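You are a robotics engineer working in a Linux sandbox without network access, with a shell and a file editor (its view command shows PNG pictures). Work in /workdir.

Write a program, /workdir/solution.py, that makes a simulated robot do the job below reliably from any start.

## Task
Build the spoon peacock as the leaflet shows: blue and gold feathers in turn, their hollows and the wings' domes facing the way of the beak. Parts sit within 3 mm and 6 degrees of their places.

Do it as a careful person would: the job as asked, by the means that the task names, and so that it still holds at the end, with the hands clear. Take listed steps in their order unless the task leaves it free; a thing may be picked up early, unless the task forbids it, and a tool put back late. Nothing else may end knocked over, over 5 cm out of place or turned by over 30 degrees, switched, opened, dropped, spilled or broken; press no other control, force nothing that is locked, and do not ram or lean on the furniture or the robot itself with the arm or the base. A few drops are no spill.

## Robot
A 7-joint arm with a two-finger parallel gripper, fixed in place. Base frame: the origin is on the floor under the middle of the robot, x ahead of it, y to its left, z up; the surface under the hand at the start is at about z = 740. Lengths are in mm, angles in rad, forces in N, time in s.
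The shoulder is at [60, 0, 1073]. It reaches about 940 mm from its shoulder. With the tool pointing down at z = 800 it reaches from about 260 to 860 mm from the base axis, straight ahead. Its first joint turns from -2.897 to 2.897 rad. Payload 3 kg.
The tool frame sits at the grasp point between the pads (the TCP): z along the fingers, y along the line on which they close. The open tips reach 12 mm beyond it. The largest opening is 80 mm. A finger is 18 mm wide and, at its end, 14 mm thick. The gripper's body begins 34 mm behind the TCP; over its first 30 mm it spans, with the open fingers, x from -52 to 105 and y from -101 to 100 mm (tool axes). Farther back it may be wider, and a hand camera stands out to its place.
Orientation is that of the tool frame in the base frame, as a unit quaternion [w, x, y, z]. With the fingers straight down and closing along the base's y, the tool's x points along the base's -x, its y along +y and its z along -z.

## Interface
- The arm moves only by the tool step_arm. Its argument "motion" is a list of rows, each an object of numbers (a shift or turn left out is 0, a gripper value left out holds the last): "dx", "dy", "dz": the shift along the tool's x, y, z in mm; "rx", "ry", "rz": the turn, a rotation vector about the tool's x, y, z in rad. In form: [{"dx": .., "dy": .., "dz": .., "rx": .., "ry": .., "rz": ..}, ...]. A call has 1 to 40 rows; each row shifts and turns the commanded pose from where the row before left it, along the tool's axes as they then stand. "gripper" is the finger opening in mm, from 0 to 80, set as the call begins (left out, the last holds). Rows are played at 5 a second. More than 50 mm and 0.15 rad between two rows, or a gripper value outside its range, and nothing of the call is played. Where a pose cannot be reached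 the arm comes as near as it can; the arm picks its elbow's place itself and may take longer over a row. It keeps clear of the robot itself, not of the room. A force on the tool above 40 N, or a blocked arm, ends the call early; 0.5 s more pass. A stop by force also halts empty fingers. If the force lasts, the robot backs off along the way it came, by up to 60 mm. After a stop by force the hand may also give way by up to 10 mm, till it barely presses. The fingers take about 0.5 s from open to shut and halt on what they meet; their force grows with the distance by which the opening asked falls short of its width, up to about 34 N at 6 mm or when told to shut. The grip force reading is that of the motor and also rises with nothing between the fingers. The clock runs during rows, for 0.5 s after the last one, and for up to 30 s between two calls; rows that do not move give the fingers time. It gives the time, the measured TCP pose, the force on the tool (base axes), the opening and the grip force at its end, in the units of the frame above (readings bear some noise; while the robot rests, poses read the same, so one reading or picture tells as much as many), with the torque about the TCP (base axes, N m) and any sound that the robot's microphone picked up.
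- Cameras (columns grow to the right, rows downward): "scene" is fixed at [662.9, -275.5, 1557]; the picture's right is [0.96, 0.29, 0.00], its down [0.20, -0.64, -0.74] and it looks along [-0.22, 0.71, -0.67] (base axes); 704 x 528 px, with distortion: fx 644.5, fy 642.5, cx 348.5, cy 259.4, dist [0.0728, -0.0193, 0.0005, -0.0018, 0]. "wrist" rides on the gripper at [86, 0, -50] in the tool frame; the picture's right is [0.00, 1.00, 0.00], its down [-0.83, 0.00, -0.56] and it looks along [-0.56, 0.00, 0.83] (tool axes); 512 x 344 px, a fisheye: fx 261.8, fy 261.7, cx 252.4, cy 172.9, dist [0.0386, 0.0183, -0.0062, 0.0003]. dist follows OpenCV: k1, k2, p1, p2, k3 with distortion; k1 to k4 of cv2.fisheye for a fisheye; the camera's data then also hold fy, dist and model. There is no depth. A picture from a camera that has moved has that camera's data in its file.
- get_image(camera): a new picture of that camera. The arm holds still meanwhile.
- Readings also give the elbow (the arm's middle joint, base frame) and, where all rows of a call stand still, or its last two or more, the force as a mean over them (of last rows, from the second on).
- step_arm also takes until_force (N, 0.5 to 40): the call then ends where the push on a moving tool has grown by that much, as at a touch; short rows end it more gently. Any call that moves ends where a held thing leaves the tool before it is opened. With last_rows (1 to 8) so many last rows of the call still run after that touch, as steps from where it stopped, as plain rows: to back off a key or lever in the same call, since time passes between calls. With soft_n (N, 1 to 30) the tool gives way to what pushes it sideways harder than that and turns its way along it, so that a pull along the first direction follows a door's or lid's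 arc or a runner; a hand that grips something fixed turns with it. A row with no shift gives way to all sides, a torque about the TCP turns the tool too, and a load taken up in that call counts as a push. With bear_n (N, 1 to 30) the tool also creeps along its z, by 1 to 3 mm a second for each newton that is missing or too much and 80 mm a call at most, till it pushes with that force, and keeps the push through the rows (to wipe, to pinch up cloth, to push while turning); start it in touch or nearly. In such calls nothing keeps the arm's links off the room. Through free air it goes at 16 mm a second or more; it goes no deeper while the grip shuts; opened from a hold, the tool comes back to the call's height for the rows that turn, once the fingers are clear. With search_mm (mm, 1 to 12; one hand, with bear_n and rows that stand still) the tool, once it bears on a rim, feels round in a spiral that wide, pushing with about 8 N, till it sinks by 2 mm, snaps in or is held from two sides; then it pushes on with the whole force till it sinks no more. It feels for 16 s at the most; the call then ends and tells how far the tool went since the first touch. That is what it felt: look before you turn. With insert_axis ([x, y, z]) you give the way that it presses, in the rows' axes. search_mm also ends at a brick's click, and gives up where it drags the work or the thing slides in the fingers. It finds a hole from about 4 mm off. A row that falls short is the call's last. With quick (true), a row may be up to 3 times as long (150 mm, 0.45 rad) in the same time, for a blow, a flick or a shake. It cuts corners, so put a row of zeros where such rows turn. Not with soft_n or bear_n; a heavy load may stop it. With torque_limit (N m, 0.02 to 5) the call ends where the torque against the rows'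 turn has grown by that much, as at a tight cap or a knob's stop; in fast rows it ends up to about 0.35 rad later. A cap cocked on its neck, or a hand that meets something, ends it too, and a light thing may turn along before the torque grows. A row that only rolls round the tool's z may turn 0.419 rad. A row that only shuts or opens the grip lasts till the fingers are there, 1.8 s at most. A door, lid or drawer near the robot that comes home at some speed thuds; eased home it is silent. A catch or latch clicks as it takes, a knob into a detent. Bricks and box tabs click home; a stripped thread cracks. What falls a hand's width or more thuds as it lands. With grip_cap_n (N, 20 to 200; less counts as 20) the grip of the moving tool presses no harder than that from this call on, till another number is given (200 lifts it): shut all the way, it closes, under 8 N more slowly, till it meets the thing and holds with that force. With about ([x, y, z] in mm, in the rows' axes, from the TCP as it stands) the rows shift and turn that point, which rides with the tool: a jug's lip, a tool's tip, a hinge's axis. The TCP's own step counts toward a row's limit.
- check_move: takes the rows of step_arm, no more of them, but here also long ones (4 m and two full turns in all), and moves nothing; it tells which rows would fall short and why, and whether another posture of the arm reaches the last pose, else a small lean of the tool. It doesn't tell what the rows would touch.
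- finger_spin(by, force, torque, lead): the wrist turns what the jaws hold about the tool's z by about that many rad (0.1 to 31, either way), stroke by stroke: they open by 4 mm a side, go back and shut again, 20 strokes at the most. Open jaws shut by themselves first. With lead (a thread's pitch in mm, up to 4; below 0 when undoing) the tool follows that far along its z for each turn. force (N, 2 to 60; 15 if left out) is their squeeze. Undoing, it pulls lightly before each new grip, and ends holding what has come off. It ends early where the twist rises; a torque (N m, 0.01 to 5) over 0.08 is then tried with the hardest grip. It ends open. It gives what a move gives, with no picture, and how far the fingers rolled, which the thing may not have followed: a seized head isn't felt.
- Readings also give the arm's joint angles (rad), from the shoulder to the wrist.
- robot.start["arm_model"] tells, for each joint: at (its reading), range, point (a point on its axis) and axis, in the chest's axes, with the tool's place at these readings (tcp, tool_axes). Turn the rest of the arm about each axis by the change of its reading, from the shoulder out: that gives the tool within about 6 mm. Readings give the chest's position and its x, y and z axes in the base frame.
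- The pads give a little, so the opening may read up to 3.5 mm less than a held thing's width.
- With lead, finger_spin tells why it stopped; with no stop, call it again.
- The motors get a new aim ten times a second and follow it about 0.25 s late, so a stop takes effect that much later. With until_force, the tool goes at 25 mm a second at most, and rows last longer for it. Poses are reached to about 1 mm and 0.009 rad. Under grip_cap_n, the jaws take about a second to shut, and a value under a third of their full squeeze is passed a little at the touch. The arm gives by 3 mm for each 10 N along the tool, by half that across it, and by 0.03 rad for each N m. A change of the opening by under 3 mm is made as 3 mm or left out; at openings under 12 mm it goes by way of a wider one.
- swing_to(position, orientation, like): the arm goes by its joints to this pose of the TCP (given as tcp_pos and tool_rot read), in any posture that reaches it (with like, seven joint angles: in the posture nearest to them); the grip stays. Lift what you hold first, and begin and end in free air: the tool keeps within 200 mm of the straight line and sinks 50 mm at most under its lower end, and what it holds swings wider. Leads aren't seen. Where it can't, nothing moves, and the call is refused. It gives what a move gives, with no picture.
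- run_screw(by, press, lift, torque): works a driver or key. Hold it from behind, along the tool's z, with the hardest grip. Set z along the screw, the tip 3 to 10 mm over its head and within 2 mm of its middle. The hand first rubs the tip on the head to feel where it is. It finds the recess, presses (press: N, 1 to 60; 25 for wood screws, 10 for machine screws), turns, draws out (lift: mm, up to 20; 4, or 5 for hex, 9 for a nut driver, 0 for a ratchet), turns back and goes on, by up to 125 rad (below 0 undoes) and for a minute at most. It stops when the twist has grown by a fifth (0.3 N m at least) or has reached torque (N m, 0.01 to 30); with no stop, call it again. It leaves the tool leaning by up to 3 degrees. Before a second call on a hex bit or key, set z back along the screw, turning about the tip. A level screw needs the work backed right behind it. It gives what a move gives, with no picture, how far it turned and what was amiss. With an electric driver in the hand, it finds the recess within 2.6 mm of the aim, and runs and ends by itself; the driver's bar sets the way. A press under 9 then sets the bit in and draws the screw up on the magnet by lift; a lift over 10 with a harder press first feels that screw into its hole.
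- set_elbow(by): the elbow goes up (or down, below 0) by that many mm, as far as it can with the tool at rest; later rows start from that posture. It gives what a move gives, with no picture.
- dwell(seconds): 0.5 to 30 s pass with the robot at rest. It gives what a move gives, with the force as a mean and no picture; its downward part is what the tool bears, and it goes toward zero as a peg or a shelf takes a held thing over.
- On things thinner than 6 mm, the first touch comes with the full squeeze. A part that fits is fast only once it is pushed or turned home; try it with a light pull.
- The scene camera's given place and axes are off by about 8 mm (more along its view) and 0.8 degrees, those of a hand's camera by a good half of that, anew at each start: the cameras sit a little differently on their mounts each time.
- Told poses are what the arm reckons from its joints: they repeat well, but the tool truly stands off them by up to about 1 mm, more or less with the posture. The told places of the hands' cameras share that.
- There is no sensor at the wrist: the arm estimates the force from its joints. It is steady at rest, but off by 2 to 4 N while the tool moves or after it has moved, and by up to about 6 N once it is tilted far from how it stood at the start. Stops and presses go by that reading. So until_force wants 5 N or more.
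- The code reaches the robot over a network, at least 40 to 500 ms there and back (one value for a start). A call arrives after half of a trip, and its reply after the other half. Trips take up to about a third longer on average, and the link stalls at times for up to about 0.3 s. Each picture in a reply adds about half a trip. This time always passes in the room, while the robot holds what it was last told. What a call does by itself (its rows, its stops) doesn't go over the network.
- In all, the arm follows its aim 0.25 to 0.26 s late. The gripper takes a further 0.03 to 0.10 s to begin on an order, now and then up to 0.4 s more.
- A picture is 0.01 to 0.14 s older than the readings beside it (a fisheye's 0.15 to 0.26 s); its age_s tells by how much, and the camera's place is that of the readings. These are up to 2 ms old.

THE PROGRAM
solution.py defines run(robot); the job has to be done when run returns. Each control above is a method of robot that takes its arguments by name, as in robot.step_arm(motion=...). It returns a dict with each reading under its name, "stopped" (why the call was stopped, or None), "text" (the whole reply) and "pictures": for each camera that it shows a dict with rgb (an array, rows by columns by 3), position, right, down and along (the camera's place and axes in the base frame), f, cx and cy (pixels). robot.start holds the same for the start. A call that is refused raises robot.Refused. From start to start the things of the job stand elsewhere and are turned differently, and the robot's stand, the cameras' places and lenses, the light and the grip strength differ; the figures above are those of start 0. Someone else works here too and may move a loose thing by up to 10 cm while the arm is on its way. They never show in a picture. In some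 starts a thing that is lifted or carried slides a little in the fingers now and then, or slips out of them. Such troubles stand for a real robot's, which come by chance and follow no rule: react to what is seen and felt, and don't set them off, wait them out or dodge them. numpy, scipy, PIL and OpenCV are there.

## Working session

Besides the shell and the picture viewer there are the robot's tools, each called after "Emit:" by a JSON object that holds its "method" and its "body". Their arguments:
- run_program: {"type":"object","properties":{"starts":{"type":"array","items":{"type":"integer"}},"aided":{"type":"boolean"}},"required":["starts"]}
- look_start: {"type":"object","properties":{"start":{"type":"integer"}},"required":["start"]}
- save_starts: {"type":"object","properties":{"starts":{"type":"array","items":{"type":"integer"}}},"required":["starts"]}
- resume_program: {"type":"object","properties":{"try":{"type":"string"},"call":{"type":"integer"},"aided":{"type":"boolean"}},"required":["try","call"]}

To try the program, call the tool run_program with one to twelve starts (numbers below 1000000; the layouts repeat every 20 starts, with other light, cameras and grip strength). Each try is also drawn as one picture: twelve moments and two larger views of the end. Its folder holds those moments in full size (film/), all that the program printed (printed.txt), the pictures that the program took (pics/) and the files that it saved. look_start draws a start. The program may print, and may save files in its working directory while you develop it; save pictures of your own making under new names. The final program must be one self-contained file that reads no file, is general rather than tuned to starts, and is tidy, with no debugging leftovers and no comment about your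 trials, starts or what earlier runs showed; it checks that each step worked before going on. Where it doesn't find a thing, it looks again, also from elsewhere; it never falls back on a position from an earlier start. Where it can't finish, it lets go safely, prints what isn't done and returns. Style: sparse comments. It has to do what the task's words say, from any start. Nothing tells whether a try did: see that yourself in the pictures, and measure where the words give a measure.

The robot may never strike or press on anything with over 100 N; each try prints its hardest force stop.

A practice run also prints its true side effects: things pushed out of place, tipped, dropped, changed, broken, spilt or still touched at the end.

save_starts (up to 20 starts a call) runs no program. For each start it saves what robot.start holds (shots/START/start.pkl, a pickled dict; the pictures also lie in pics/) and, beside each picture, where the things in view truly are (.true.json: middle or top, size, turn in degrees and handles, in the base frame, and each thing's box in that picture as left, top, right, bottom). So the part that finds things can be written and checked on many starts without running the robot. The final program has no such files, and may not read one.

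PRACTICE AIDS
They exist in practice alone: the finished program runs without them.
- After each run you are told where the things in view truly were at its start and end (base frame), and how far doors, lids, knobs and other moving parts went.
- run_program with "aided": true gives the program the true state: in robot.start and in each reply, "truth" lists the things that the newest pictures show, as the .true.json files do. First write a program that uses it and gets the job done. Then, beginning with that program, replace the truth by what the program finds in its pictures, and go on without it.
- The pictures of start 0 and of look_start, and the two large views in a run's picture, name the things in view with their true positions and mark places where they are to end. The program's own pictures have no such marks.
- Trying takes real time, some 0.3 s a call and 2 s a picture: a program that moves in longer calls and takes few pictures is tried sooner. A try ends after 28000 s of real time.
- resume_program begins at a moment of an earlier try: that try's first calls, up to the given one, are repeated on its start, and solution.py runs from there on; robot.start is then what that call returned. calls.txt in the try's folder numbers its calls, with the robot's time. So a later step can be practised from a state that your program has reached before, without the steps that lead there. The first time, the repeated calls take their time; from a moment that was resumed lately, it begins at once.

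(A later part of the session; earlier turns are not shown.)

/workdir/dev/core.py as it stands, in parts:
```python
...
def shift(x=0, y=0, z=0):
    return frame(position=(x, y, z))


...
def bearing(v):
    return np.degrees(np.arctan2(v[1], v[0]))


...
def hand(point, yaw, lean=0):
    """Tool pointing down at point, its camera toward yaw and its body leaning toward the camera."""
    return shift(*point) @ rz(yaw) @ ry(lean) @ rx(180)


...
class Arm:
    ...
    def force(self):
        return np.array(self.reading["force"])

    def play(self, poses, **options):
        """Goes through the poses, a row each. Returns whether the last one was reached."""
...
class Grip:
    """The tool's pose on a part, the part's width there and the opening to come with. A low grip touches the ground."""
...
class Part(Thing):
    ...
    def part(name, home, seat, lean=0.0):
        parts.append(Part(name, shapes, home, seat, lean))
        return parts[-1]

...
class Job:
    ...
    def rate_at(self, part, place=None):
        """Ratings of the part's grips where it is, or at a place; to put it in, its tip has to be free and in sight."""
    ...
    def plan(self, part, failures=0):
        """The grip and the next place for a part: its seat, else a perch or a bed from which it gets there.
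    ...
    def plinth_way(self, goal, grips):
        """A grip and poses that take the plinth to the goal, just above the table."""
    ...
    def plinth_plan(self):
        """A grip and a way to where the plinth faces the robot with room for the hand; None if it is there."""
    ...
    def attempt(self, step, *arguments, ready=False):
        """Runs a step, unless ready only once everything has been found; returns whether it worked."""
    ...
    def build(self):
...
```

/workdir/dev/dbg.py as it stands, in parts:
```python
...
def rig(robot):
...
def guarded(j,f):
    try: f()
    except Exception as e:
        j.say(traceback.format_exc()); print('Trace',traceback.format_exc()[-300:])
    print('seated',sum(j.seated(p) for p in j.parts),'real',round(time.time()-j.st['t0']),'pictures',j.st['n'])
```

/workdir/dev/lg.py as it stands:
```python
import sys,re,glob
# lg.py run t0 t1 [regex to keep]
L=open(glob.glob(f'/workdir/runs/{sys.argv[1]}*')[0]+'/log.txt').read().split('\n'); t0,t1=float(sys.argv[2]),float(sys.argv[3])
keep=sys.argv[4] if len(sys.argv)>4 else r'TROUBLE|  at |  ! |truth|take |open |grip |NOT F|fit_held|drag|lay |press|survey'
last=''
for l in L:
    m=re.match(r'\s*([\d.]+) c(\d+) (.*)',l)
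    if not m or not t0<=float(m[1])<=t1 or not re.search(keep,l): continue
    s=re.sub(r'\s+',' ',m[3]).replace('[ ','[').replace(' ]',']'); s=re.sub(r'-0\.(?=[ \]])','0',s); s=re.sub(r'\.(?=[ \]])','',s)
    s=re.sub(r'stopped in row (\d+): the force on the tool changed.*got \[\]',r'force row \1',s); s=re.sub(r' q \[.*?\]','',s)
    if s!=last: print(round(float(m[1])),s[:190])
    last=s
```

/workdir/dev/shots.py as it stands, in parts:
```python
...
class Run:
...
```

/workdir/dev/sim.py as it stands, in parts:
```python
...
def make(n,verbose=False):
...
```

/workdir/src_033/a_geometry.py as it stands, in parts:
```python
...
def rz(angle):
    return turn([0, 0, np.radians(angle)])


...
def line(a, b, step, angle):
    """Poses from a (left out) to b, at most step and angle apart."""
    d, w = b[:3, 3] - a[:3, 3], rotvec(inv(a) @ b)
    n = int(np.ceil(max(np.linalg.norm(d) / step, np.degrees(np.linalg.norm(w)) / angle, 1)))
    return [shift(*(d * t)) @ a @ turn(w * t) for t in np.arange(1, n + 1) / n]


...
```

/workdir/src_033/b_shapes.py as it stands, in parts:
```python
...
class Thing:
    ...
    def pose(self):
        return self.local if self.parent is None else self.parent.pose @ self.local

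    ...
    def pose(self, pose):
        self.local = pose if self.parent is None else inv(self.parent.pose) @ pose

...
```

```bash
cd /workdir/dev && cat > t81.py <<'E'
from sim import *
import io,contextlib
class Stop(Exception): pass
for n in map(int,sys.argv[1:]):
    j=make(n); plan=j.plan
    def plan2(part,f=0):
        if part.kind=='wing' and part.place is part.home:
            keep=part.grips
            for yaw in (-90,90):
              for z in (62.5,65):
                part.grips=[Grip(shift(0,-1,z)@hand((0,0,0),yaw,lean),34,41) for lean in (-20,-10,0,8,15,22)]
                print('layout',n,'yaw',yaw,'z',z,'here',j.rate_at(part).round(2).tolist(),'seat',j.rate_at(part,part.seat).round(2).tolist(),file=sys.stderr)
            part.grips=keep
        if part.kind=='neck': raise Stop
        return plan(part,f)
    j.plan=plan2
    try:
        with contextlib.redirect_stdout(io.StringIO()): j.build()
    except Stop: pass
E
python t81.py 18 & python t81.py 10 2> /tmp/l10; wait; cat /tmp/l10; cat ../src/c_arm.py | sed -n 1,200p
```

```text
layout 10 yaw -90 z 62.5 here [0.44, 0.31, 0.19, 0.11, 0.0, 0.0] seat [0.0, 0.0, 0.0, 0.0, 0.6, 1.0]
layout 10 yaw -90 z 65 here [0.47, 0.32, 0.19, 0.11, 0.0, 0.0] seat [0.0, 0.0, 0.0, 0.0, 0.59, 1.0]
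layout 10 yaw 90 z 62.5 here [0.29, 0.0, 0.16, 0.27, 0.32, 0.36] seat [0.0, 0.0, 0.0, 0.0, 0.0, 0.0]
layout 10 yaw 90 z 65 here [0.32, 0.0, 0.17, 0.28, 0.34, 0.39] seat [0.0, 0.0, 0.0, 0.0, 0.0, 0.0]
layout 10 yaw -90 z 62.5 here [0.44, 0.31, 0.19, 0.11, 0.0, 0.0] seat [0.0, 0.0, 0.0, 0.0, 0.6, 1.0]
layout 10 yaw -90 z 65 here [0.47, 0.32, 0.19, 0.11, 0.0, 0.0] seat [0.0, 0.0, 0.0, 0.0, 0.59, 1.0]
layout 10 yaw 90 z 62.5 here [0.29, 0.0, 0.16, 0.27, 0.32, 0.36] seat [0.0, 0.0, 0.0, 0.0, 0.0, 0.0]
layout 10 yaw 90 z 65 here [0.32, 0.0, 0.17, 0.28, 0.34, 0.39] seat [0.0, 0.0, 0.0, 0.0, 0.0, 0.0]
layout 10 yaw -90 z 62.5 here [0.72, 0.48, 0.25, 0.0, 0.0, 0.0] seat [0.0, 0.0, 0.0, 0.0, 0.6, 1.0]
layout 10 yaw -90 z 65 here [0.72, 0.48, 0.25, 0.0, 0.0, 0.0] seat [0.0, 0.0, 0.0, 0.0, 0.59, 1.0]
layout 10 yaw 90 z 62.5 here [0.59, 0.0, 0.25, 0.43, 0.6, 0.77] seat [1.0, 1.0, 0.0, 0.0, 0.0, 0.0]
layout 10 yaw 90 z 65 here [0.58, 0.0, 0.25, 0.43, 0.6, 0.77] seat [1.0, 1.0, 0.64, 0.0, 0.0, 0.0]


# ---------------------------------------------------------------- arm

BOARDS = ("block", "rack", "plinth")
SHUT = 0.3


def hand_boxes(opening):
    """Lower and upper corners of boxes round the hand, in the tool frame."""
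    h = opening / 2
    boxes = [((-20, -103, -64), (20, 103, -34)), ((-31, -104, -122), (31, 104, -64)),
             ((-53, -18, -81), (-20, 18, -41)), ((75, -16, -84), (114, 16, -41)), ((20, -8, -104), (90, 8, -62)),
             ((-47, -92, -160), (47, 47, -105))]
    for near, far, low, high in ((h, h + 14.5, -8, 12), (h + 4, h + 20, -15, -8), (h + 10, h + 27, -34, -15)):
        boxes += [((-9.5, near, low), (9.5, far, high)), ((-9.5, -far, low), (9.5, -near, high))]
    return np.array(boxes, float)


class Chain:
    """Kinematics of the arm, for many postures at once."""

    def __init__(self, start):
        model, chest = start["arm_model"], np.array(start["chest position"])
        self.zero = np.array(model["at"])
        self.low, self.high = np.array(model["range"]).T
        self.points, self.axes = np.array(model["point"]) + chest, unit(model["axis"])
        axes = Rotation.from_matrix(np.array(model["tool_axes"]).T).as_matrix()
        self.tool = frame(axes, np.array(model["tcp"]) + chest)

    def forward(self, q):
        pose = np.tile(EYE, (len(q), 1, 1))
        axes, points = [], []
        for angle, axis, point in zip((q - self.zero).T, self.axes, self.points):
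            axes.append(pose[:, :3, :3] @ axis)
            points.append(pose[:, :3, :3] @ point + pose[:, :3, 3])
            cross = np.cross(np.eye(3), axis)
            step = np.tile(EYE, (len(q), 1, 1))
            step[:, :3, :3] += np.sin(angle)[:, None, None] * cross + (1 - np.cos(angle))[:, None, None] * cross @ cross
            step[:, :3, 3] = point - step[:, :3, :3] @ point
            pose = pose @ step
        return pose @ self.tool, np.stack(axes, 1), np.stack(points, 1)

    def balls(self, q):
        """Centres and radii of balls round the forearm and the wrist."""
        pose, axes, points = self.forward(q)
        centres = [points[:, 5] + side * axes[:, 5] - back * axes[:, 4]
                   for side, back in ((0, 0), (80, 0), (95, 80), (65, 160), (0, 220), (0, 300))]
        centres += [pose[:, :3, 3] - back * pose[:, :3, 2] for back in (185, 235)]
        return np.dstack([np.stack(centres, 1), np.tile((62, 60, 48, 55, 68, 70, 62, 60), (len(q), 1))])

    def step(self, q, goals, wish):
        """The least step of the joints toward the goals, and how far off these were."""
        pose, axes, points = self.forward(q)
        error = np.c_[(goals - pose)[:, :3, 3] / 300, rotvec(goals[:, :3, :3] @ pose[:, :3, :3].transpose(0, 2, 1))]
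        jac = np.concatenate([np.cross(axes, pose[:, None, :3, 3] - points) / 300, axes], 2)
        inverse = jac @ np.linalg.inv(jac.transpose(0, 2, 1) @ jac + 1e-3 * np.eye(6))
        step = wish + (inverse @ (error[..., None] - jac.transpose(0, 2, 1) @ wish[..., None]))[..., 0]
        step /= np.maximum(1, np.abs(step).max(1, keepdims=True) / 0.4)
        return np.clip(q + step, self.low, self.high), np.linalg.norm(error, axis=1)

    def strain(self, q):
        return (2 * q - self.low - self.high) / (self.high - self.low)

    def room(self, q):
        return np.minimum(np.minimum(q - self.low, self.high - q).min(1), q[:, 3] - 0.5)

    def solve(self, goals, seeds):
        """Elbow-up postures near the seeds, and how much room each leaves (below 0: out of reach)."""
        q = np.array(np.broadcast_to(seeds, (len(goals), 7)))
        for iteration in range(30):
            q, error = self.step(q, goals, -(self.strain(q) ** 9 + 0.5 * q * np.eye(7)[2]) * (iteration < 24))
        room = np.min([self.room(q), 2 * np.hypot(q[:, 5], q[:, 4] / 8), 1.4 - np.abs(q[:, 2])], axis=0)
        return q, np.where(error < 0.004, room, -1)

    def follow(self, q, poses):
        """The postures that the arm takes along closely spaced poses; None if it would fall short."""
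        postures = [np.array([q])]
        for pose in poses:
            q, error = self.step(postures[-1], pose[None], -0.4 * self.strain(postures[-1]) ** 31)
            if error[0] > 0.2:
                return None
            postures.append(q)
        return np.vstack(postures[1:])

    def postures(self, goals):
        """The roomiest posture for each goal."""
        goals = np.tile(goals, (2, 1, 1))
        azimuth = np.arctan2(goals[:, 1, 3], goals[:, 0, 3] - self.points[0, 0])
        roll = (azimuth + np.pi - np.arctan2(goals[:, 1, 0], goals[:, 0, 0])) % (2 * np.pi)
        seeds = np.tile([0, 0.2, 0, 2.0, 0, 0.9, 0], (len(goals), 1))
        seeds[:, 0], seeds[:, 6] = azimuth, roll - np.repeat([0, 2 * np.pi], len(goals) // 2)
        q, room = self.solve(goals, np.clip(seeds, self.low, self.high))
        q, room = q.reshape(2, -1, 7), room.reshape(2, -1)
        best = (np.minimum(room, 0.6) - 0.2 * np.abs(q[..., 2]) * (room > 0)).argmax(0), np.arange(room.shape[1])
        return q[best], room[best]


class Room:
    """What stands on the table."""

    def __init__(self, table):
        self.table, self.things, self.stakes = table, [], []

    def cloud(self, skip=()):
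        clouds = [apply(t.pose, t.shape.skin) for t in self.things if t not in skip]
        return np.vstack(clouds + [np.zeros((1, 3))])

    def outside(self, spots):
        """How far the spots are outside of the stretch of table on which the boards and the leaflet have stood."""
        planes = ConvexHull(np.array(self.stakes)[:, :2]).equations
        return (spots[..., :2] @ planes[:, :2].T + planes[:, 2]).max(-1)

    def ground(self, points):
        """Height of the table or the board under each point."""
        heights = np.full(points.shape[:-1], self.table)
        for board in self.things:
            if board.name in BOARDS:
                size = board.shape.corners[:8].max(0)
                heights[(np.abs(apply(inv(board.pose), points)[..., :2]) < size[:2]).all(-1)] = self.table + size[2]
        return heights

    def settled(self, shape, pose, reach=24):
        """The pose after it has tipped and sunk until its middle lies lowest."""
        tilts = np.radians(np.mgrid[-1:1.01:0.08, -1:1.01:0.08, :1].reshape(3, -1).T * reach)
        for tilts in (tilts, tilts / 10):
            middle = apply(pose, shape.middle)
            points = apply(pose, np.vstack([shape.corners, shape.skin[::3]]))
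            points = (points - middle) @ Rotation.from_rotvec(-tilts).as_matrix() + middle
            lifts = (self.ground(points) - points[..., 2]).max(1)
            best = (lifts + 20 * (tilts ** 2).sum(1)).argmin()
            pose = shift(*middle + (0, 0, lifts[best])) @ turn(tilts[best]) @ shift(*-middle) @ pose
        return pose

    def clearance(self, poses, opening, cloud, balls=None, load=()):
        """Per pose, the least gap from the hand, the forearm and the load to the cloud and the table."""
        boxes = np.array([*hand_boxes(opening), *load])
        middle, half = boxes.mean(1), (boxes[:, 1] - boxes[:, 0]) / 2
        cloud, gaps = np.ascontiguousarray(cloud.T), []

        def within(points, low, high):
            return points[:, ((points > low[:, None]) & (points < high[:, None])).all(0)]

        for k, pose in enumerate(poses):
            gap = (apply(pose, middle)[:, 2] - half @ np.abs(pose[2, :3])).min() - self.table
            near = within(pose[:3, :3].T @ (cloud - pose[:3, 3:]), boxes.min((0, 1)) - 30, boxes.max((0, 1)) + 30)
            squares = sum(np.maximum(np.abs(near[i] - middle[:, i, None]) - half[:, i, None], 0) ** 2 for i in range(3))
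            gap = min(gap, np.sqrt(squares.min(initial=900)))
            if balls is not None:
                centres, radii = balls[k, :, :3], balls[k, :, 3]
                near = within(cloud, centres.min(0) - 100, centres.max(0) + 100)
                reach = np.sqrt(sum((near[i] - centres[:, i, None]) ** 2 for i in range(3)).min(1, initial=1e4))
                gap = min(gap, (np.minimum(reach, centres[:, 2] - self.table) - radii).min())
            gaps.append(gap)
        return np.array(gaps)


class Router:
    """Finds a clear way for the arm: out into the open at both ends, and across by the joints."""

    def __init__(self, arm, goal):
        self.chain, self.room, self.opening = arm.chain, arm.room, arm.opening
        self.cloud, self.load = arm.room.cloud(arm.carried()), arm.load()
        (q_goal,), (spare,) = self.chain.postures([goal])
        if spare < 0.02:
            raise NoWay("a pose is out of reach")
        self.ends, self.postures = np.array([arm.aim, goal]), np.array([arm.reading["joint angles"], q_goal])
        self.gaps = self.clearance(self.ends, self.postures).clip(None, 22)
        self.spare = min(0.1, self.chain.room(self.postures).min() - 0.04)
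        self.random, self.care = np.random.default_rng(int(10 * arm.reading["time"])), 1.0

    def clearance(self, poses, q):
        return self.room.clearance(poses, self.opening, self.cloud, self.chain.balls(q), self.load)

    def clear(self, poses, q):
        """Whether the gaps are wide enough: they have to grow with the distance from the ends."""
        if q is None or self.chain.room(q).min() < min(self.spare, self.spare * self.care):
            return False
        away = np.linalg.norm((poses[:, None] - self.ends)[:, :, :2] * (100, 100, 100, 1), axis=(2, 3))
        wanted = (self.gaps - 0.3 * np.abs(self.gaps) - 0.3 + 0.15 * away).min(1).clip(None, 25)
        wanted = np.minimum(wanted, self.care * wanted)
        return all((self.clearance(poses[k::4], q[k::4]) >= wanted[k::4]).all() for k in range(min(4, len(q))))

    def leave(self, way, q, tidy):
        """Adds a step toward the open to the way; returns the posture there."""
        last = way[-1]
        inward = np.clip(560 - np.hypot(*last[:2, 3]), -40, 40) * unit(last[:3, 3] * (1, 1, 0))
        steps = [shift(*inward) @ raised(last, 35), raised(last, 40), last @ shift(z=-40)] * tidy
        steps += [shift(*inward / 4) @ raised(last, 15) @ twist(self.random.normal(size=6) * np.repeat([28, 7], 3))
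                  for _ in range(10)]
        for step in steps:
            poses = np.array(line(last, step, 10, 3))
            postures = self.chain.follow(q, poses)
            if self.clear(poses, postures):
                way.append(step)
                return postures[-1]
        return q

    def find(self):
        """The poses of the way, closely spaced."""layout 18 yaw -90 z 62.5 here [0.55, 0.55, 0.55, 0.25, 0.25, 0.0] seat [0.0, 0.0, 0.0, 0.0, 0.6, 1.0]
layout 18 yaw -90 z 65 here [0.59, 0.57, 0.58, 0.28, 0.31, 0.0] seat [0.0, 0.0, 0.0, 0.0, 0.59, 1.0]
layout 18 yaw 90 z 62.5 here [0.43, 0.24, 0.27, 0.32, 0.35, 0.38] seat [0.0, 0.0, 0.0, 0.0, 0.0, 0.0]
layout 18 yaw 90 z 65 here [0.48, 0.27, 0.28, 0.33, 0.36, 0.4] seat [0.0, 0.0, 0.24, 0.0, 0.0, 0.0]
layout 18 yaw -90 z 62.5 here [1.0, 1.0, 0.93, 0.29, 0.47, 0.43] seat [0.0, 0.0, 0.0, 0.0, 0.6, 1.0]
layout 18 yaw -90 z 65 here [1.0, 1.0, 0.93, 0.31, 0.46, 0.0] seat [0.0, 0.0, 0.0, 0.0, 0.59, 1.0]
layout 18 yaw 90 z 62.5 here [0.79, 0.34, 0.64, 0.72, 0.77, 0.8] seat [1.0, 1.0, 0.0, 0.0, 0.0, 0.0]
layout 18 yaw 90 z 65 here [0.77, 0.34, 0.62, 0.71, 0.76, 0.8] seat [1.0, 1.0, 0.64, 0.0, 0.0, 0.0]
```

```bash
cd /workdir && for r in 034_start310 032_start210 030_start110 031_start118; do echo $r; T=$(grep -A2 "plan wing" runs/$r/log.txt | grep "grip 4" | head -1 | awk '{print $1}'); python dev/lg.py $r $T $(python -c "print($T+85)") | head -22; done
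```

```text
034_start310
763  [0.1 -0.2 1.2 2.8 4.1 0.9] truth [47.3 -9.3 141] off [0.2 -0.3 -0.4] tilt 50 vs 49.0
763  grip 4 to rack [-50 -40 4 0 0 180]
763 take wing 
781  open 8.1 err [-0.1 0 0.3 0 0 0] F [-1.6 -3 -0.8]
799  fit_held 1.89
805  ! force row 8 F [-0.5, -1.8, -2.0] open 7.8
808  at [0.4 -1.1 15.9 -0.2 0.2 0.1] F [-1.1 1.5 -2]
810 TROUBLE Trouble the wing did not go in ['advance', 'insert'] [168.5 641.3 845.9]
823  fit_held 3.02
823  truth [-120.3 175.2 192.2] off [0.2 0 0.1] tilt 3 vs 3.4 open 7.8 vs grip [0.1 -0.2 0.8 -3.1 -0.2 0.3]
823  grip 5 to rack [-50 -40 4 0 0 180]
841  at [0.2 0 9.4 0.2 -0.1 0.1] F [-0.8 1.8 -2]
032_start210
648  grip 4 to rack [-50 -40 4 0 0 180]
648 take wing 
664  open 8.1 err [0.3 0 0.5 0 -0.1 0] F [0.5 -2.1 -1.2]
681  fit_held 2.1
689  ! force row 7 F [0.7, -0.9, 0.9] open 7.8
691  at [-0.2 -0.5 15.7 0.3 0.2 0.4] F [-1.1 0 0.9]
693 TROUBLE Trouble the wing did not go in ['advance', 'insert'] [167.2 639.6 846.4]
704  fit_held 2.88
704  open 7.8 vs grip [0.3 -0.2 0 -2.7 -0.1 0.8]
704  grip 5 to rack [-50 -40 4 0 0 180]
717  at [0 -0.1 10.3 -0.2 -0.3 -0.2] F [-1.5 -1.1 -0.7]
718  at [-0.1 -0.2 6.3 -0.2 -0.3 -0.2] F [-1.8 -0.8 0]
730  grip 0 to body [-16.3 12.1 50.5 0 -45 0]
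730 take wing 
030_start110
770  [0.1 -0.2 1.5 3.2 3.9 1.2] truth [47 -9.1 140.7] off [0.2 -0.1 -1.1] tilt 50 vs 48.9
770  grip 4 to rack [-50 -40 4 0 0 180]
770 take wing 
788  open 8.0 err [-0.5 0 0.2 0 -0.2 0] F [-0.8 -0.2 1.7]
807  fit_held 1.93
815  ! force row 7 F [-0.2, 0.6, 3.2] open 7.8
817  at [0.6 -0.7 15.9 -0.1 0.1 -0.2] F [0.6 -0.2 3.2]
820 TROUBLE Trouble the wing did not go in ['advance', 'insert'] [168.3 641.8 846.3]
829  fit_held 2.53
829  truth [-61.6 213.3 252.5] off [-0.6 -0.5 -0.4] tilt 3 vs 2.6 open 7.8 vs grip [-0.2 0.1 0.4 -2.3 -0.5 0.2]
829  grip 5 to rack [-50 -40 4 0 0 180]
848  at [-0.1 -0.3 9.5 -0.2 0.1 -0.1] F [0.3 1.3 0.9]
031_start118
573  [0.2 0 0.9 -0.3 0 -0.4] truth [-0.1 -15.6 97.8] off [-0.2 0.2 0] tilt 0 vs 0.2
573  grip 4 to rack [-50 -40 4 0 0 180]
573 take wing 
586  open 8.2 err [0 0 -0.5 0 0.2 0] F [-2 -0.1 0.8]
600  fit_held 1.31
605  ! force row 7 F [0.0, -0.4, 0.8] open 8.2
607  at [0.2 -0.6 16 0.2 0.1 -0.1] F [-0.4 0 0.8]
609 TROUBLE Trouble the wing did not go in ['advance', 'insert'] [390.5 351.6 845.8]
617  fit_held 2.05
617  truth [9.2 159.4 253.4] off [0.4 -0.2 0.3] tilt 3 vs 2.6 open 8.2 vs grip [0.1 -0.2 -0.1 -2.4 0.1 -0.4]
617  grip 5 to rack [-50 -40 4 0 0 180]
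630  at [0.4 0 9.8 -0.2 -0.2 -0.2] F [-0.5 0.3 1.1]
632  at [0.4 0 7.4 -0.2 -0.2 -0.2] F [-0.2 0.1 1.5]
642  [0.1 -0.1 0.6 2.9 -0.6 -0.9] truth [-306.2 -118.6 46.2] off [0.2 -0.2 -0.3] tilt 3 vs 2.9
642  grip 0 to body [16.3 12.1 50.5 0 45 0]
642 take wing 
656  open 34.2 err [-0.1 0 0.3 0 0.1 0] F [0.3 2.4 -1.8]
```

```bash
cd /workdir && for r in 214 217 306 308; do echo == $r; grep "TROUBLE" runs/034_start$r/log.txt | cut -c1-200; T=$(grep "TROUBLE Moved" runs/034_start$r/log.txt | head -1 | awk '{print $1}'); python dev/lg.py 034_start$r $(python -c "print($T-32)") $(python -c "print($T+50)") 'TROUBLE|  ! |truth|take|open|fit|survey|set_pl' | head -16; done
```

```text
== 214
 113.3 c41 TROUBLE Moved the plinth is not where it was ['set_plinth', 'move_plinth', 'take2', 'take', 'refit'] [419.5 450.3 862. ]
 207.4 c77 TROUBLE Moved the plinth is not where it was ['set_plinth', 'move_plinth', 'study', 'refit'] [380.8 404.6 877.5]
83  lying 15 [587.3 141.7 744] 0.69 [-1 -0.1 0] truth [-364.1 58 7.6] off [0.7 1 0.4] tilt 88 vs 87.6
83  [665.5 123.6 744.2 -121 -8.8 126.2] truth [-364.1 58 7.6] off [0.7 1 0.4] tilt 88 vs 87.6
83 set_plinth
83 take plinth 
113  fit [18] plinth 0.10 [-0.8 -1.2 0.2 0 0 0.9]
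113 TROUBLE Moved the plinth is not where it was ['set_plinth', 'move_plinth', 'take2', 'take', 'refit'] [419.5 450.3 862]
113 survey
144 set_plinth
144 take plinth 
== 217
 134.4 c62 TROUBLE Moved the plinth is not where it was ['set_plinth', 'move_plinth', 'study', 'refit'] [564.9 344.8 882.2]
 196.3 c95 TROUBLE Moved the plinth is not where it was ['set_plinth', 'move_plinth', 'study', 'refit'] [551.4 325.4 882.5]
 254.5 c128 TROUBLE Moved the plinth is not where it was ['set_plinth', 'move_plinth', 'study', 'refit'] [549.3 342.8 882.4]
108  fit [21] plinth 0.62 [0 0.2 0 -0.1 0 0]
110  fit [21, 22] plinth 0.62 [0.1 -0.4 0.1 0 0 0.1]
116  open 29.7 err [0.3 0 0.3 0 -0.2 0] F [-0.4 0.2 -1.2]
134 TROUBLE Moved the plinth is not where it was ['set_plinth', 'move_plinth', 'study', 'refit'] [564.9 344.8 882.2]
134 survey
160 set_plinth
160 take plinth 
171  fit [32] plinth 0.71 [0.4 -0.2 -0.1 0 0 0]
173  fit [32, 33] plinth 0.69 [0 -0.2 0.1 0 0 0.1]
178  open 29.7 err [0.4 0 0.3 0 0.1 0] F [2 1.1 0]
== 306
 199.4 c84 TROUBLE Moved the plinth is not where it was ['set_plinth', 'move_plinth', 'study', 'refit'] [507.7 445.1 880.3]
174  fit [31] plinth 0.70 [0.3 -0.1 0.2 0 0 0.1]
176  fit [31, 32] plinth 0.71 [0 -0.1 0.1 0 0 0]
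181  open 29.8 err [0.4 0 0 0 0 0] F [0.8 -0.1 0.6]
199 TROUBLE Moved the plinth is not where it was ['set_plinth', 'move_plinth', 'study', 'refit'] [507.7 445.1 880.3]
199 survey
223 set_plinth
236  truth [-0.6 0 40] off [-0.6 0 0] tilt 0 vs 0.0
236 take fan 
241  fit [44] block 0.83 [0.1 0.1 0.1 0 0.1 0] fan 0.66 [-0.1 0.2 0 0 -0.1 -0.3]
243  fit [44, 45] block 0.86 [0 0.1 0.1 0 0 0] fan 0.70 [-0.1 0.2 -0.1 0.1 -0.2 -0.2]
249  open 7.7 err [-0.1 0 0 0 0.2 0] F [0.5 -1.3 -0.8]
== 308
 133.1 c57 TROUBLE Moved the plinth is not where it was ['set_plinth', 'move_plinth', 'study', 'refit'] [586.7 391.2 880.9]
 217.7 c89 TROUBLE Moved the plinth is not where it was ['set_plinth', 'move_plinth', 'study', 'refit'] [593.2 388.6 881.9]
106  fit [18] plinth 0.71 [0.1 1 0 0 0 -0.1]
108  fit [18, 19] plinth 0.71 [0 -0.1 0.1 0 0 0]
113  open 29.8 err [0 0 0.3 0 0.1 0] F [0.1 0.3 1.8]
116  ! stopped in row 5: the held thing left the tool; the commanded pose is now the measured one [] F [-0.2, -1.3, -0.9] open 5.8
133 TROUBLE Moved the plinth is not where it was ['set_plinth', 'move_plinth', 'study', 'refit'] [586.7 391.2 880.9]
133 survey
158 set_plinth
158 take plinth 
```

```bash
cd /workdir && grep -h "! stopped\|! the\|! force" runs/034_start*/log.txt | sed 's/.*! //' | cut -c1-60 | sed 's/row [0-9]*//' | sort | uniq -c | sort -rn | head; for r in 212 214 217 310; do echo == $r; grep -B3 -A2 "exceeded\|above 40\|over 40" runs/034_start$r/log.txt | cut -c1-220 | head -16; done
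```

```text
     53 stopped in : the force on the tool changed by as much a
      4 stopped in : the force on the tool passed its limit at
      3 stopped in : the held thing left the tool; the commande
      3 stopped in : the held thing left the tool; the command
      2 stopped in : the force on the tool changed by as much 
      1 stopped in : the force on the tool passed its limit at 
== 212
== 214
== 217
== 310
```

```bash
cd /workdir && sed -n '/set_plinth/,/take fan/p' runs/034_start217/log.txt | cut -c1-200 | head -50; grep -B2 -A2 "passed its limit" runs/034_start*/log.txt | cut -c10-230 | head -40
```

```text
  87.9 c43 set_plinth
  87.9 c43 take plinth 
 108.0 c46    fit [21] plinth 0.62 [ 0.   0.2 -0.  -0.1  0.   0. ]
 109.7 c48    fit [21, 22] plinth 0.62 [ 0.1 -0.4  0.1 -0.   0.   0.1]
 113.8 c50    creep [0.1 0.6 0.1] [-0.3 -0.4  0.3]
 115.6 c51    open 29.7 err [ 0.3  0.   0.3 -0.  -0.2 -0. ] q [ 0.2  0.8  0.5  1.8 -0.5  0.8 -2.9] F [-0.4  0.2 -1.2]
 126.8 c58 study plinth
 134.4 c62 TROUBLE Moved the plinth is not where it was ['set_plinth', 'move_plinth', 'study', 'refit'] [564.9 344.8 882.2]
 134.4 c62 survey
 159.6 c77 set_plinth
 159.6 c77 take plinth 
 171.1 c79    fit [32] plinth 0.71 [ 0.4 -0.2 -0.1 -0.  -0.   0. ]
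 172.7 c81    fit [32, 33] plinth 0.69 [ 0.  -0.2  0.1  0.   0.   0.1]
 176.8 c83    creep [ 0.1 -0.4  0.5] [ 0.4 -0.1  0.3]
 178.2 c84    open 29.7 err [ 0.4  0.   0.3  0.   0.1 -0. ] q [ 0.2  0.7  0.4  1.9 -0.4  0.7 -2.2] F [2.  1.1 0. ]
 189.8 c91 study plinth
 196.3 c95 TROUBLE Moved the plinth is not where it was ['set_plinth', 'move_plinth', 'study', 'refit'] [551.4 325.4 882.5]
 196.3 c95 survey
 219.6 c110 set_plinth
 219.6 c110 take plinth 
 231.5 c112    fit [43] plinth 0.66 [ 0.6 -1.   0.1 -0.   0.   0. ]
 233.1 c114    fit [43, 44] plinth 0.63 [-0.3  0.3 -0.1  0.   0.  -0. ]
 237.2 c116    creep [ 0.4  0.6 -0.3] [ 0.3 -0.6  0.1]
 238.6 c117    open 29.7 err [0.2 0.  0.2 0.  0.1 0. ] q [ 0.3  0.6  0.3  2.  -0.3  0.6 -1.4] F [ 0.7 -0.4  0.4]
 248.8 c124 study plinth
 254.5 c128 TROUBLE Moved the plinth is not where it was ['set_plinth', 'move_plinth', 'study', 'refit'] [549.3 342.8 882.4]
 254.5 c128 survey
 279.3 c143 set_plinth
 279.3 c143 study plinth
 292.1 c147     study 0.6
 292.1 c147     truth [ 0.7 -0.4 40.3] off [ 0.7 -0.4  0.3] tilt 0 vs 0.0
 292.1 c147    [558.6 381.7 739.7   0.    0.  -34.3]
 292.1 c147 take neck 
 304.5 c150    fit [56] neck 0.56 [-0.4  2.  -0.3  0.8  0.1  0.6]
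 306.3 c152    fit [56, 57] neck 0.55 [ 0.  -0.3 -0.2 -0.2 -0.1  0.3]
 310.3 c154    creep [ 0.4  0.4 -0.3] [ 0.5 -0.2 -0.2]
 311.7 c155    open 5.9 err [ 0.4 -0.  -0.3  0.   0.2 -0. ] q [ 0.5  1.3 -0.1  1.  -1.2  0.4 -1.7] F [-1.5  1.2  0.2]
 313.1 c156 lay neck 
 320.0 c158    ! stopped in row 7: the force on the tool changed by as much as was asked; the commanded pose now lies on the row's line, as far along as the tool got [] F [-0.1, -0.8, 0.2] open 5.9
 326.0 c161 find neck 
 336.8 c167    lying 58 [504.9 242.  747.5] 0.75 [-1.  -0.1  0. ] truth [  18.7 -133.3    7.3] off [ 0.5 -1.1 -0.4] tilt 88 vs 87.5
 336.8 c167    [519.3 309.2 744.4  71.6  66.8 -79.7] truth [  18.7 -133.3    7.3] off [ 0.5 -1.1 -0.4] tilt 88 vs 87.5
 336.8 c167 plan fan 
 336.8 c167    grip 0 to plinth [ 0. 38. 68.  0.  0.  0.]
 336.8 c167 take fan 
start212/log.txt- 209.8 c95    fit [32] plinth 0.65 [ 0.4  0.   0.2  0.  -0.  -0. ]
start212/log.txt- 209.8 c95      at [-0.1  0.6 21.  -0.1  0.4  0.4] F [-1.3 -1.1  8.1]
start212/log.txt: 209.8 c96    ! stopped in row 13: the force on the tool passed its limit at 42 N (the readings are from after the stop); the commanded pose is now the measured one [] F [-2.0, 0.5, 0.6] open 7.7
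start212/log.txt- 213.6 c97    fit [33] plinth 0.65 [ 0.2  0.7  0.   0.   0.  -0. ]
start212/log.txt- 213.6 c97      at [-0.9  0.4 -2.1 -0.1  0.3  0.4] F [ 0.6 -2.   0.6]

start212/log.txt- 822.7 c479    fit [145] plinth 0.60 [-0.3 -0.5  0.4 -0.  -0.   0.1]
start212/log.txt- 822.7 c479      at [ 0.1  0.6  1.6  0.4  0.  -0.2] F [ 1.5 -5.6 12.4]
start212/log.txt: 822.7 c480    ! stopped in row 3: the force on the tool passed its limit at 41 N (the readings are from after the stop); the commanded pose is now the measured one [] F [-0.2, 2.2, -0.7] open 12.3
start212/log.txt- 824.9 c481    fit [146] plinth 0.61 [-0.2  0.3  0.3 -0.   0.  -0.3]
start212/log.txt- 824.9 c481      at [ 0.4  0.4 -0.4  0.2 -0.  -0.1] F [-1.8 -1.3 -0.7]

start214/log.txt- 308.6 c127    fit [46] plinth 0.73 [-0.1 -0.1 -0.3  0.  -0.   0. ]
start214/log.txt- 308.6 c127      at [-0.1  0.6 23.8 -0.   0.2  0.1] F [-0.4 -4.  12.7]
start214/log.txt: 308.6 c128    ! stopped in row 13: the force on the tool passed its limit at 45 N (the readings are from after the stop); the commanded pose is now the measured one [] F [-1.3, -1.1, 0.8] open 7.6
start214/log.txt- 313.0 c129    fit [47] plinth 0.70 [ 0.6  1.7 -0.3  0.   0.  -0.2]
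start214/log.txt- 313.0 c129      at [-0.   0.4 -1.2  0.1  0.1  0.2] F [-0.5 -1.6  0.8]

start217/log.txt- 374.9 c185    fit [66] plinth 0.69 [-0.  -0.1  0.1  0.  -0.  -0.1]
start217/log.txt- 374.9 c185      at [ 0.2  0.6 24.2 -0.4  0.2 -0. ] F [-0.8 -4.3 10.7]
start217/log.txt: 374.9 c186    ! stopped in row 14: the force on the tool passed its limit at 42 N (the readings are from after the stop); the commanded pose is now the measured one [] F [-1.0, 0.3, 0.1] open 7.7
start217/log.txt- 378.6 c187    fit [67] plinth 0.67 [-0.   1.7 -0.1  0.   0.   0. ]
start217/log.txt- 378.6 c187      at [ 0.5  0.3 -3.2 -0.1 -0.  -0.1] F [-1.  -0.3  0.1]

start310/log.txt- 183.4 c80    fit [27] plinth 0.70 [-0.1 -0.1  0.2  0.  -0.  -0. ]
start310/log.txt- 183.4 c80      at [ 0.   0.5 22.1  0.   0.1 -0.2] F [ 2.7 -4.2  9.6]
start310/log.txt: 183.4 c81    ! stopped in row 13: the force on the tool passed its limit at 40 N (the readings are from after the stop); the commanded pose is now the measured one [] F [-1.3, -1.7, 0.4] open 7.6
start310/log.txt- 187.7 c82    fit [28] plinth 0.70 [-0.1  0.4 -0.1  0.   0.  -0.2]
start310/log.txt- 187.7 c82      at [-0.6  0.5 -2.9 -0.1  0.3  0. ] F [ 0.4 -2.1  0.4]
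```

```bash
cd /workdir/dev && cat > t82.py <<'E'
from shots import *
import sys
for name in sys.argv[1:]:
    r=Run(name); print(name); last=None
    for k,s in enumerate(r.shots[:75]):
        P=[p for n,p,h in s['things'] if n=='plinth']; T=[x for x in s['truth'] if 'plinth' in x['name']]
        if P and T:
            row=(tuple(P[0][:2,3].round(0)),round(bearing(P[0][:,0])),T[0]['centre'],T[0]['yaw'],T[0]['tilt'])
            if row!=last: print(k,round(s['read']['time']),row)
            last=row
E
python t82.py 034_start217 034_start214 034_start306 034_start308 | sed 's/np.float64//g'; sed -n 200,344p ../src/c_arm.py
```

```text
034_start217
7 35 (((578.0), (380.0)), 128, [578.0, 380.0, 780.0], 128.0, 0)
22 110 (((577.0), (380.0)), 128, [578.0, 380.0, 780.0], 128.0, 0)
23 131 (((578.0), (381.0)), 18, [564.0, 361.0, 780.0], 87.0, 0)
32 171 (((564.0), (361.0)), 87, [564.0, 361.0, 780.0], 87.0, 0)
34 193 (((564.0), (361.0)), -22, [542.0, 359.0, 780.0], 34.0, 0)
36 203 (((565.0), (359.0)), -21, [542.0, 359.0, 780.0], 34.0, 0)
43 232 (((541.0), (359.0)), 34, [542.0, 359.0, 780.0], 34.0, 0)
44 233 (((543.0), (358.0)), 34, [542.0, 359.0, 780.0], 34.0, 0)
45 251 (((562.0), (379.0)), -48, [559.0, 381.0, 780.0], -34.0, 0)
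47 261 (((563.0), (381.0)), -47, [559.0, 381.0, 780.0], -34.0, 0)
54 289 (((558.0), (381.0)), -34, [559.0, 381.0, 780.0], -34.0, 0)
56 304 (((559.0), (382.0)), -34, [559.0, 381.0, 780.0], -34.0, 0)
65 369 (((559.0), (381.0)), -34, [559.0, 381.0, 780.0], -34.0, 0)
66 375 (((559.0), (382.0)), -34, [559.0, 381.0, 780.0], -34.0, 0)
67 379 (((559.0), (381.0)), -34, [559.0, 383.0, 780.0], -34.0, 0)
68 389 (((560.0), (383.0)), -34, [560.0, 383.0, 780.0], -34.0, 0)
74 412 (((561.0), (384.0)), -34, [560.0, 383.0, 780.0], -34.0, 0)
034_start214
7 40 (((408.0), (440.0)), 133, [407.0, 440.0, 780.0], 133.0, 0)
15 74 (((408.0), (440.0)), 133, [475.0, 458.0, 780.0], 133.0, 0)
19 122 (((410.0), (440.0)), 134, [475.0, 458.0, 780.0], 133.0, 0)
26 174 (((477.0), (458.0)), 133, [475.0, 458.0, 780.0], 133.0, 0)
27 176 (((476.0), (458.0)), 133, [475.0, 458.0, 780.0], 133.0, 0)
28 203 (((377.0), (438.0)), -33, [369.0, 439.0, 780.0], -7.0, 0)
30 215 (((378.0), (442.0)), -32, [369.0, 439.0, 780.0], -7.0, 0)
37 248 (((370.0), (439.0)), -7, [369.0, 439.0, 780.0], -7.0, 0)
38 251 (((369.0), (439.0)), -7, [369.0, 439.0, 780.0], -7.0, 0)
39 270 (((369.0), (439.0)), -32, [369.0, 438.0, 780.0], -32.0, 0)
41 280 (((370.0), (439.0)), -32, [369.0, 438.0, 780.0], -32.0, 0)
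46 309 (((370.0), (439.0)), -32, [369.0, 439.0, 780.0], -32.0, 0)
47 313 (((370.0), (439.0)), -32, [371.0, 439.0, 780.0], -32.0, 0)
48 324 (((371.0), (440.0)), -32, [371.0, 440.0, 780.0], -32.0, 0)
54 351 (((372.0), (440.0)), -32, [371.0, 440.0, 780.0], -32.0, 0)
59 383 (((371.0), (439.0)), -32, [371.0, 440.0, 780.0], -32.0, 0)
63 405 (((372.0), (440.0)), -32, [371.0, 440.0, 780.0], -32.0, 0)
68 442 (((371.0), (440.0)), -32, [371.0, 440.0, 780.0], -32.0, 0)
72 460 (((372.0), (440.0)), -32, [371.0, 440.0, 780.0], -32.0, 0)
034_start306
7 28 (((507.0), (479.0)), 86, [507.0, 480.0, 780.0], 86.0, 0)
32 176 (((507.0), (480.0)), 86, [507.0, 480.0, 780.0], 86.0, 0)
33 196 (((506.0), (480.0)), -54, [502.0, 481.0, 780.0], -41.0, 0)
35 205 (((507.0), (480.0)), -53, [502.0, 481.0, 780.0], -41.0, 0)
42 233 (((502.0), (481.0)), -41, [502.0, 481.0, 780.0], -41.0, 0)
48 257 (((503.0), (481.0)), -41, [502.0, 481.0, 780.0], -41.0, 0)
50 266 (((503.0), (481.0)), -41, [503.0, 483.0, 780.0], -41.0, 0)
51 275 (((504.0), (482.0)), -41, [503.0, 483.0, 780.0], -41.0, 0)
60 315 (((504.0), (483.0)), -40, [503.0, 483.0, 780.0], -41.0, 0)
62 322 (((504.0), (482.0)), -41, [503.0, 483.0, 780.0], -41.0, 0)
66 339 (((504.0), (482.0)), -40, [503.0, 483.0, 780.0], -41.0, 0)
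68 346 (((504.0), (482.0)), -41, [503.0, 483.0, 780.0], -41.0, 0)
71 363 (((503.0), (482.0)), -41, [503.0, 483.0, 780.0], -41.0, 0)
034_start308
7 29 (((598.0), (406.0)), -109, [598.0, 406.0, 780.0], -108.0, 0)
15 57 (((597.0), (405.0)), -108, [598.0, 406.0, 780.0], -108.0, 0)
19 108 (((598.0), (405.0)), -108, [598.0, 406.0, 780.0], -108.0, 0)
20 130 (((599.0), (426.0)), -46, [605.0, 404.0, 780.0], -100.0, 0)
22 139 (((599.0), (428.0)), -47, [605.0, 404.0, 780.0], -100.0, 0)
29 191 (((604.0), (403.0)), -100, [605.0, 404.0, 780.0], -100.0, 0)
30 193 (((605.0), (404.0)), -100, [605.0, 404.0, 780.0], -100.0, 0)
31 214 (((605.0), (424.0)), -47, [607.0, 419.0, 780.0], -63.0, 0)
33 226 (((601.0), (421.0)), -46, [607.0, 419.0, 780.0], -63.0, 0)
40 262 (((606.0), (418.0)), -63, [607.0, 419.0, 780.0], -63.0, 0)
41 263 (((607.0), (419.0)), -63, [607.0, 419.0, 780.0], -63.0, 0)
42 284 (((586.0), (438.0)), -45, [586.0, 437.0, 780.0], -48.0, 0)
44 294 (((585.0), (436.0)), -48, [586.0, 437.0, 780.0], -48.0, 0)
48 312 (((585.0), (438.0)), -48, [586.0, 437.0, 780.0], -48.0, 0)
49 318 (((586.0), (437.0)), -48, [586.0, 437.0, 780.0], -48.0, 0)
50 322 (((586.0), (437.0)), -48, [587.0, 438.0, 780.0], -48.0, 0)
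51 328 (((587.0), (438.0)), -48, [587.0, 438.0, 780.0], -48.0, 0)
53 335 (((587.0), (437.0)), -48, [587.0, 438.0, 780.0], -48.0, 0)
57 352 (((588.0), (436.0)), -48, [587.0, 438.0, 780.0], -48.0, 0)
58 357 (((588.0), (437.0)), -48, [587.0, 438.0, 780.0], -48.0, 0)
62 377 (((586.0), (437.0)), -48, [587.0, 438.0, 780.0], -48.0, 0)
66 394 (((587.0), (437.0)), -48, [587.0, 438.0, 780.0], -48.0, 0)
68 401 (((588.0), (437.0)), -48, [587.0, 438.0, 780.0], -48.0, 0)
69 411 (((587.0), (437.0)), -48, [587.0, 438.0, 780.0], -48.0, 0)
71 420 (((586.0), (438.0)), -48, [587.0, 438.0, 780.0], -48.0, 0)
        """The poses of the way, closely spaced."""
        for attempt, self.care in enumerate((1, 1, 0.6, 0.6, 0.6, 0.3, 0.3, 0.3, 0.3, 0.3)):
            ways, tips = [[end] for end in self.ends], self.postures.copy()
            for count in range(12):
                heights = [way[-1][2, 3] for way in ways]
                n = int(np.abs(tips[1] - tips[0]).max() / 0.03) + 2
                across = self.chain.forward(np.linspace(*tips, n))[0]
                across[:, 2, 3] = np.maximum(across[:, 2, 3], np.linspace(*heights, n))
                out, back = ([pose for a, b in zip(way, way[1:]) for pose in line(a, b, 10, 3)]
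                             for way in (ways[0], ways[1][::-1]))
                poses = np.array([*across[1:-1], ways[1][-1], *back])
                if self.clear(poses, self.chain.follow(tips[0], poses)):
                    return out + list(poses)
                for side in (0, 1):
                    if heights[side] < min(heights) + 20 + 15 * count:
                        tips[side] = self.leave(ways[side], tips[side], count >= attempt % 4)
        raise NoWay("no clear way was found")


class Arm:
    """Moves the tool, and keeps track of the commanded pose."""

    def __init__(self, robot, room):
        self.robot, self.room, self.chain = robot, room, Chain(robot.start)
        self.reading = robot.start
        self.aim = self.pose
        self.held, self.width = None, 0.0

    @property
    def pose(self):
        w, x, y, z = self.reading["tool_rot"]
        return frame(Rotation.from_quat([x, y, z, w]).as_matrix(), self.reading["tcp_pos"])

    @property
    def opening(self):
        return self.reading["opening"]

    @property
    def force(self):
        return np.array(self.reading["force"])

    def play(self, poses, **options):
        """Goes through the poses, a row each. Returns whether the last one was reached."""
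        for first in range(0, len(poses), 40):
            rows = []
            for pose in poses[first:first + 40]:
                step = inv(self.aim) @ pose
                row = np.r_[step[:3, 3].round(1), rotvec(step).round(3)]
                rows.append(dict(zip(("dx", "dy", "dz", "rx", "ry", "rz"), row.tolist())))
                self.aim = self.aim @ shift(*row[:3]) @ turn(row[3:])
            self.reading = self.robot.step_arm(motion=rows, **options)
            short = self.reading["stopped"] or "out of reach" in self.reading["text"]
            if short:
                self.aim = self.pose
            if self.held is not None and self.opening < max(SHUT, self.width - 4):
                thing, self.width = self.held, self.opening
                if self.opening >= SHUT:
                    raise Slipped(thing, "has turned in the fingers")
                self.held = None
                thing.rest_on(None)
                raise Slipped(thing, "slipped out of the fingers")
            if short:
                return False
        return True

    def go(self, *goals, step=30, angle=6, **options):
        """Straight lines, with a rest at each goal."""
        poses, last = [], self.aim
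        for goal in goals:
            poses += line(last, goal, step, angle) + [goal]
            last = goal
        return self.play(poses, **options)

    def grip(self, opening):
        self.play([self.aim] * 3, gripper=float(opening))
        return self.opening

    def seize(self, thing, width):
        if self.grip(0) < SHUT or abs(self.opening - width + 0.5) > (3.0 if width < 10 else 3.5):
            return False
        self.held, self.width = thing, self.opening
        thing.rest_on(self)
        return True

    def release(self, opening, parent):
        if self.held is not None:
            self.held.rest_on(parent)
        self.held = None
        self.grip(opening)

    def creep(self, goals, point=(0, 0, 0), tolerance=0.45):
        """Goes from goal to goal, and corrects the aim until a point on the tool is on their line."""
        lag, way = np.zeros(3), unit((goals[-1] - goals[0])[:3, 3])
        for k, goal in enumerate(goals + goals[-1:] * 4, 1):
            if not self.go(shift(*lag) @ goal, step=3, until_force=10):
                return False
            error = apply(goal, point) - apply(self.pose, point)
            if k >= len(goals) and np.linalg.norm(error - 0.6 * way * (way @ error)) < tolerance:
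                break
            lag = np.clip(lag + 0.5 * error, -3, 3)
        return True

    def carried(self):
        return [t for t in self.room.things if self.held is not None and t.rides(self.held)]

    def load(self):
        """Boxes round what the hand carries, in the tool's frame."""
        chunks = [apply(inv(self.pose) @ t.pose, chunk) for t in self.carried()
                  for chunk in np.array_split(t.shape.skin[np.argsort(t.shape.skin[:, 2])], 5)]
        return [(chunk.min(0), chunk.max(0)) for chunk in chunks]

    def lift_elbow(self):
        now = np.array([self.reading["joint angles"]])
        q, spare = self.chain.solve(self.pose[None], now)
        elbows = self.chain.forward(np.vstack([now, q]))[2][:, 3, 2]
        if spare[0] > 0.05 and elbows[1] > elbows[0] + 15:
            q = self.chain.step(np.linspace(now[0], q[0], 12), np.array([self.pose] * 12), np.zeros((12, 7)))[0]
            gaps = self.room.clearance([self.pose] * 12, self.opening, self.room.cloud(self.carried()), self.chain.balls(q))
            if gaps.min() >= min(gaps[0], 20):
                self.reading = self.robot.set_elbow(by=200)

    def travel(self, goal):
        """Takes a clear way to the goal, in long rows and with a rest at each corner."""
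        step, angle = (45, 8) if self.held is None else (32, 6)
        for _ in range(3):
            way, poses = [self.aim] + Router(self, goal).find(), [self.aim]
            moves = unit(np.diff(np.array(way) * (100, 100, 100, 1), axis=0).reshape(-1, 16))
            for pose, after, bend in zip(way[1:], way[2:], (moves[1:] * moves[:-1]).sum(1) < 0.85):
                if bend or len(line(poses[-1], after, step, angle)) > 1:
                    poses += line(poses[-1], pose, step, angle) + [pose] * int(bend)
            if self.play(poses[1:] + line(poses[-1], goal, step, angle) + [goal]):
                self.lift_elbow()
                self.aim = self.aim @ twist(untwist(inv(self.aim) @ self.pose) * np.repeat([0.5, 0.3], 3))
                return
            if self.reading["stopped"]:
                raise Moved("the arm was stopped on its way")
        raise NoWay("the arm does not get to its goal")

    def reach(self, goals):
        """Travels to the first of the goals to which there is a way. Returns which that is."""
        for index, goal in enumerate(goals):
            with suppress(NoWay):
                self.travel(goal)
                return index
        raise NoWay("no clear way was found")
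```

```bash
cd /workdir && cat > dev/x80.py <<'E'
def run(robot):
    j=rig(robot); a=j.arm; pl=j.plinth
    def f():
        for _ in range(3):
            if j.attempt(j.take_stock): break
        S=pl.pose; G=j.plinth_plan()[1][-1]
        def mk(point,yaws,w,o): return [Grip(shift(*point)@hand((0,0,0),y,0),w,o) for y in yaws]
        V={'post_y':mk((0,38,57),(0,180),10,26),'post_x':mk((0,38,57),(90,-90),10,26),'pins':mk((0,-16,68),(90,-90),30,50)}
        for name in ('post_y','post_y','post_x','post_x','pins','pins'):
            j.attempt(j.take_stock)
            far=lambda T:np.linalg.norm((T-pl.pose)[:2]*(100,100,0,1))
            goal=max((S,G),key=far); goal=shift(*goal[:2,3],pl.pose[2,3])@rz(bearing(goal[:,0]))
            plan=j.plinth_way(goal,V[name])
            if not plan:
                half=line(pl.pose,goal,8,4); goal=half[len(half)//2]; plan=j.plinth_way(goal,V[name])
            if not plan: builtins.print(name,'no way'); continue
            b=bearing(pl.pose[:,0]); play=a.play; ops=[]
            def play2(p,**k):
                try: return play(p,**k)
                finally:
                    if a.held: ops.append((a.opening,round(a.force[2],1),round(float(np.linalg.norm(a.force[:2])),1)))
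            a.play=play2
            ok=j.attempt(j.move_plinth,*plan); del a.play
            T=[x for x in j.st['truth'] if 'plinth' in x['name']]
            builtins.print(name,ok,'from',round(b),'to',round(bearing(goal[:,0])),goal[:2,3].round(),'truth',T and (T[0]['yaw'],T[0]['centre'][:2]),'open',[o[0] for o in ops],'Fz',[float(o[1]) for o in ops][:3])
    guarded(j,f)
E
python build.py dev/dbg.py dev/x80.py; grep -n "def hand" -A6 src/a_geometry.py; grep -n '"plinth"' -A4 src/b_shapes.py
```

```text
109:def hand(point, yaw, lean=0):
110-    """Tool pointing down at point, its camera toward yaw and its body leaning toward the camera."""
111-    return shift(*point) @ rz(yaw) @ ry(lean) @ rx(180)
124:        "plinth": Shape([box(69.55, 54.55, (0, 27.6)), box(5, (33, 43), (28, 68))] + pins, 2.5, 6),
125-        "fan": Shape([np.array(fan_rim + [(0, -3.85, -4.8), (0, 3.85, -4.8)]), box(7.3, 7.3, (-28, 2.4))]),
126-        "feather": Shape([np.vstack([tang(20), box(2.35, 1, (90, 91))]), bowl(14, 23.8, 112, 6.1)]),
127-        "tang": Shape([tang(18)], 0.5),
128-        "tube": Shape([lathe([(5.85, 0), (5.85, 34)])]),
```

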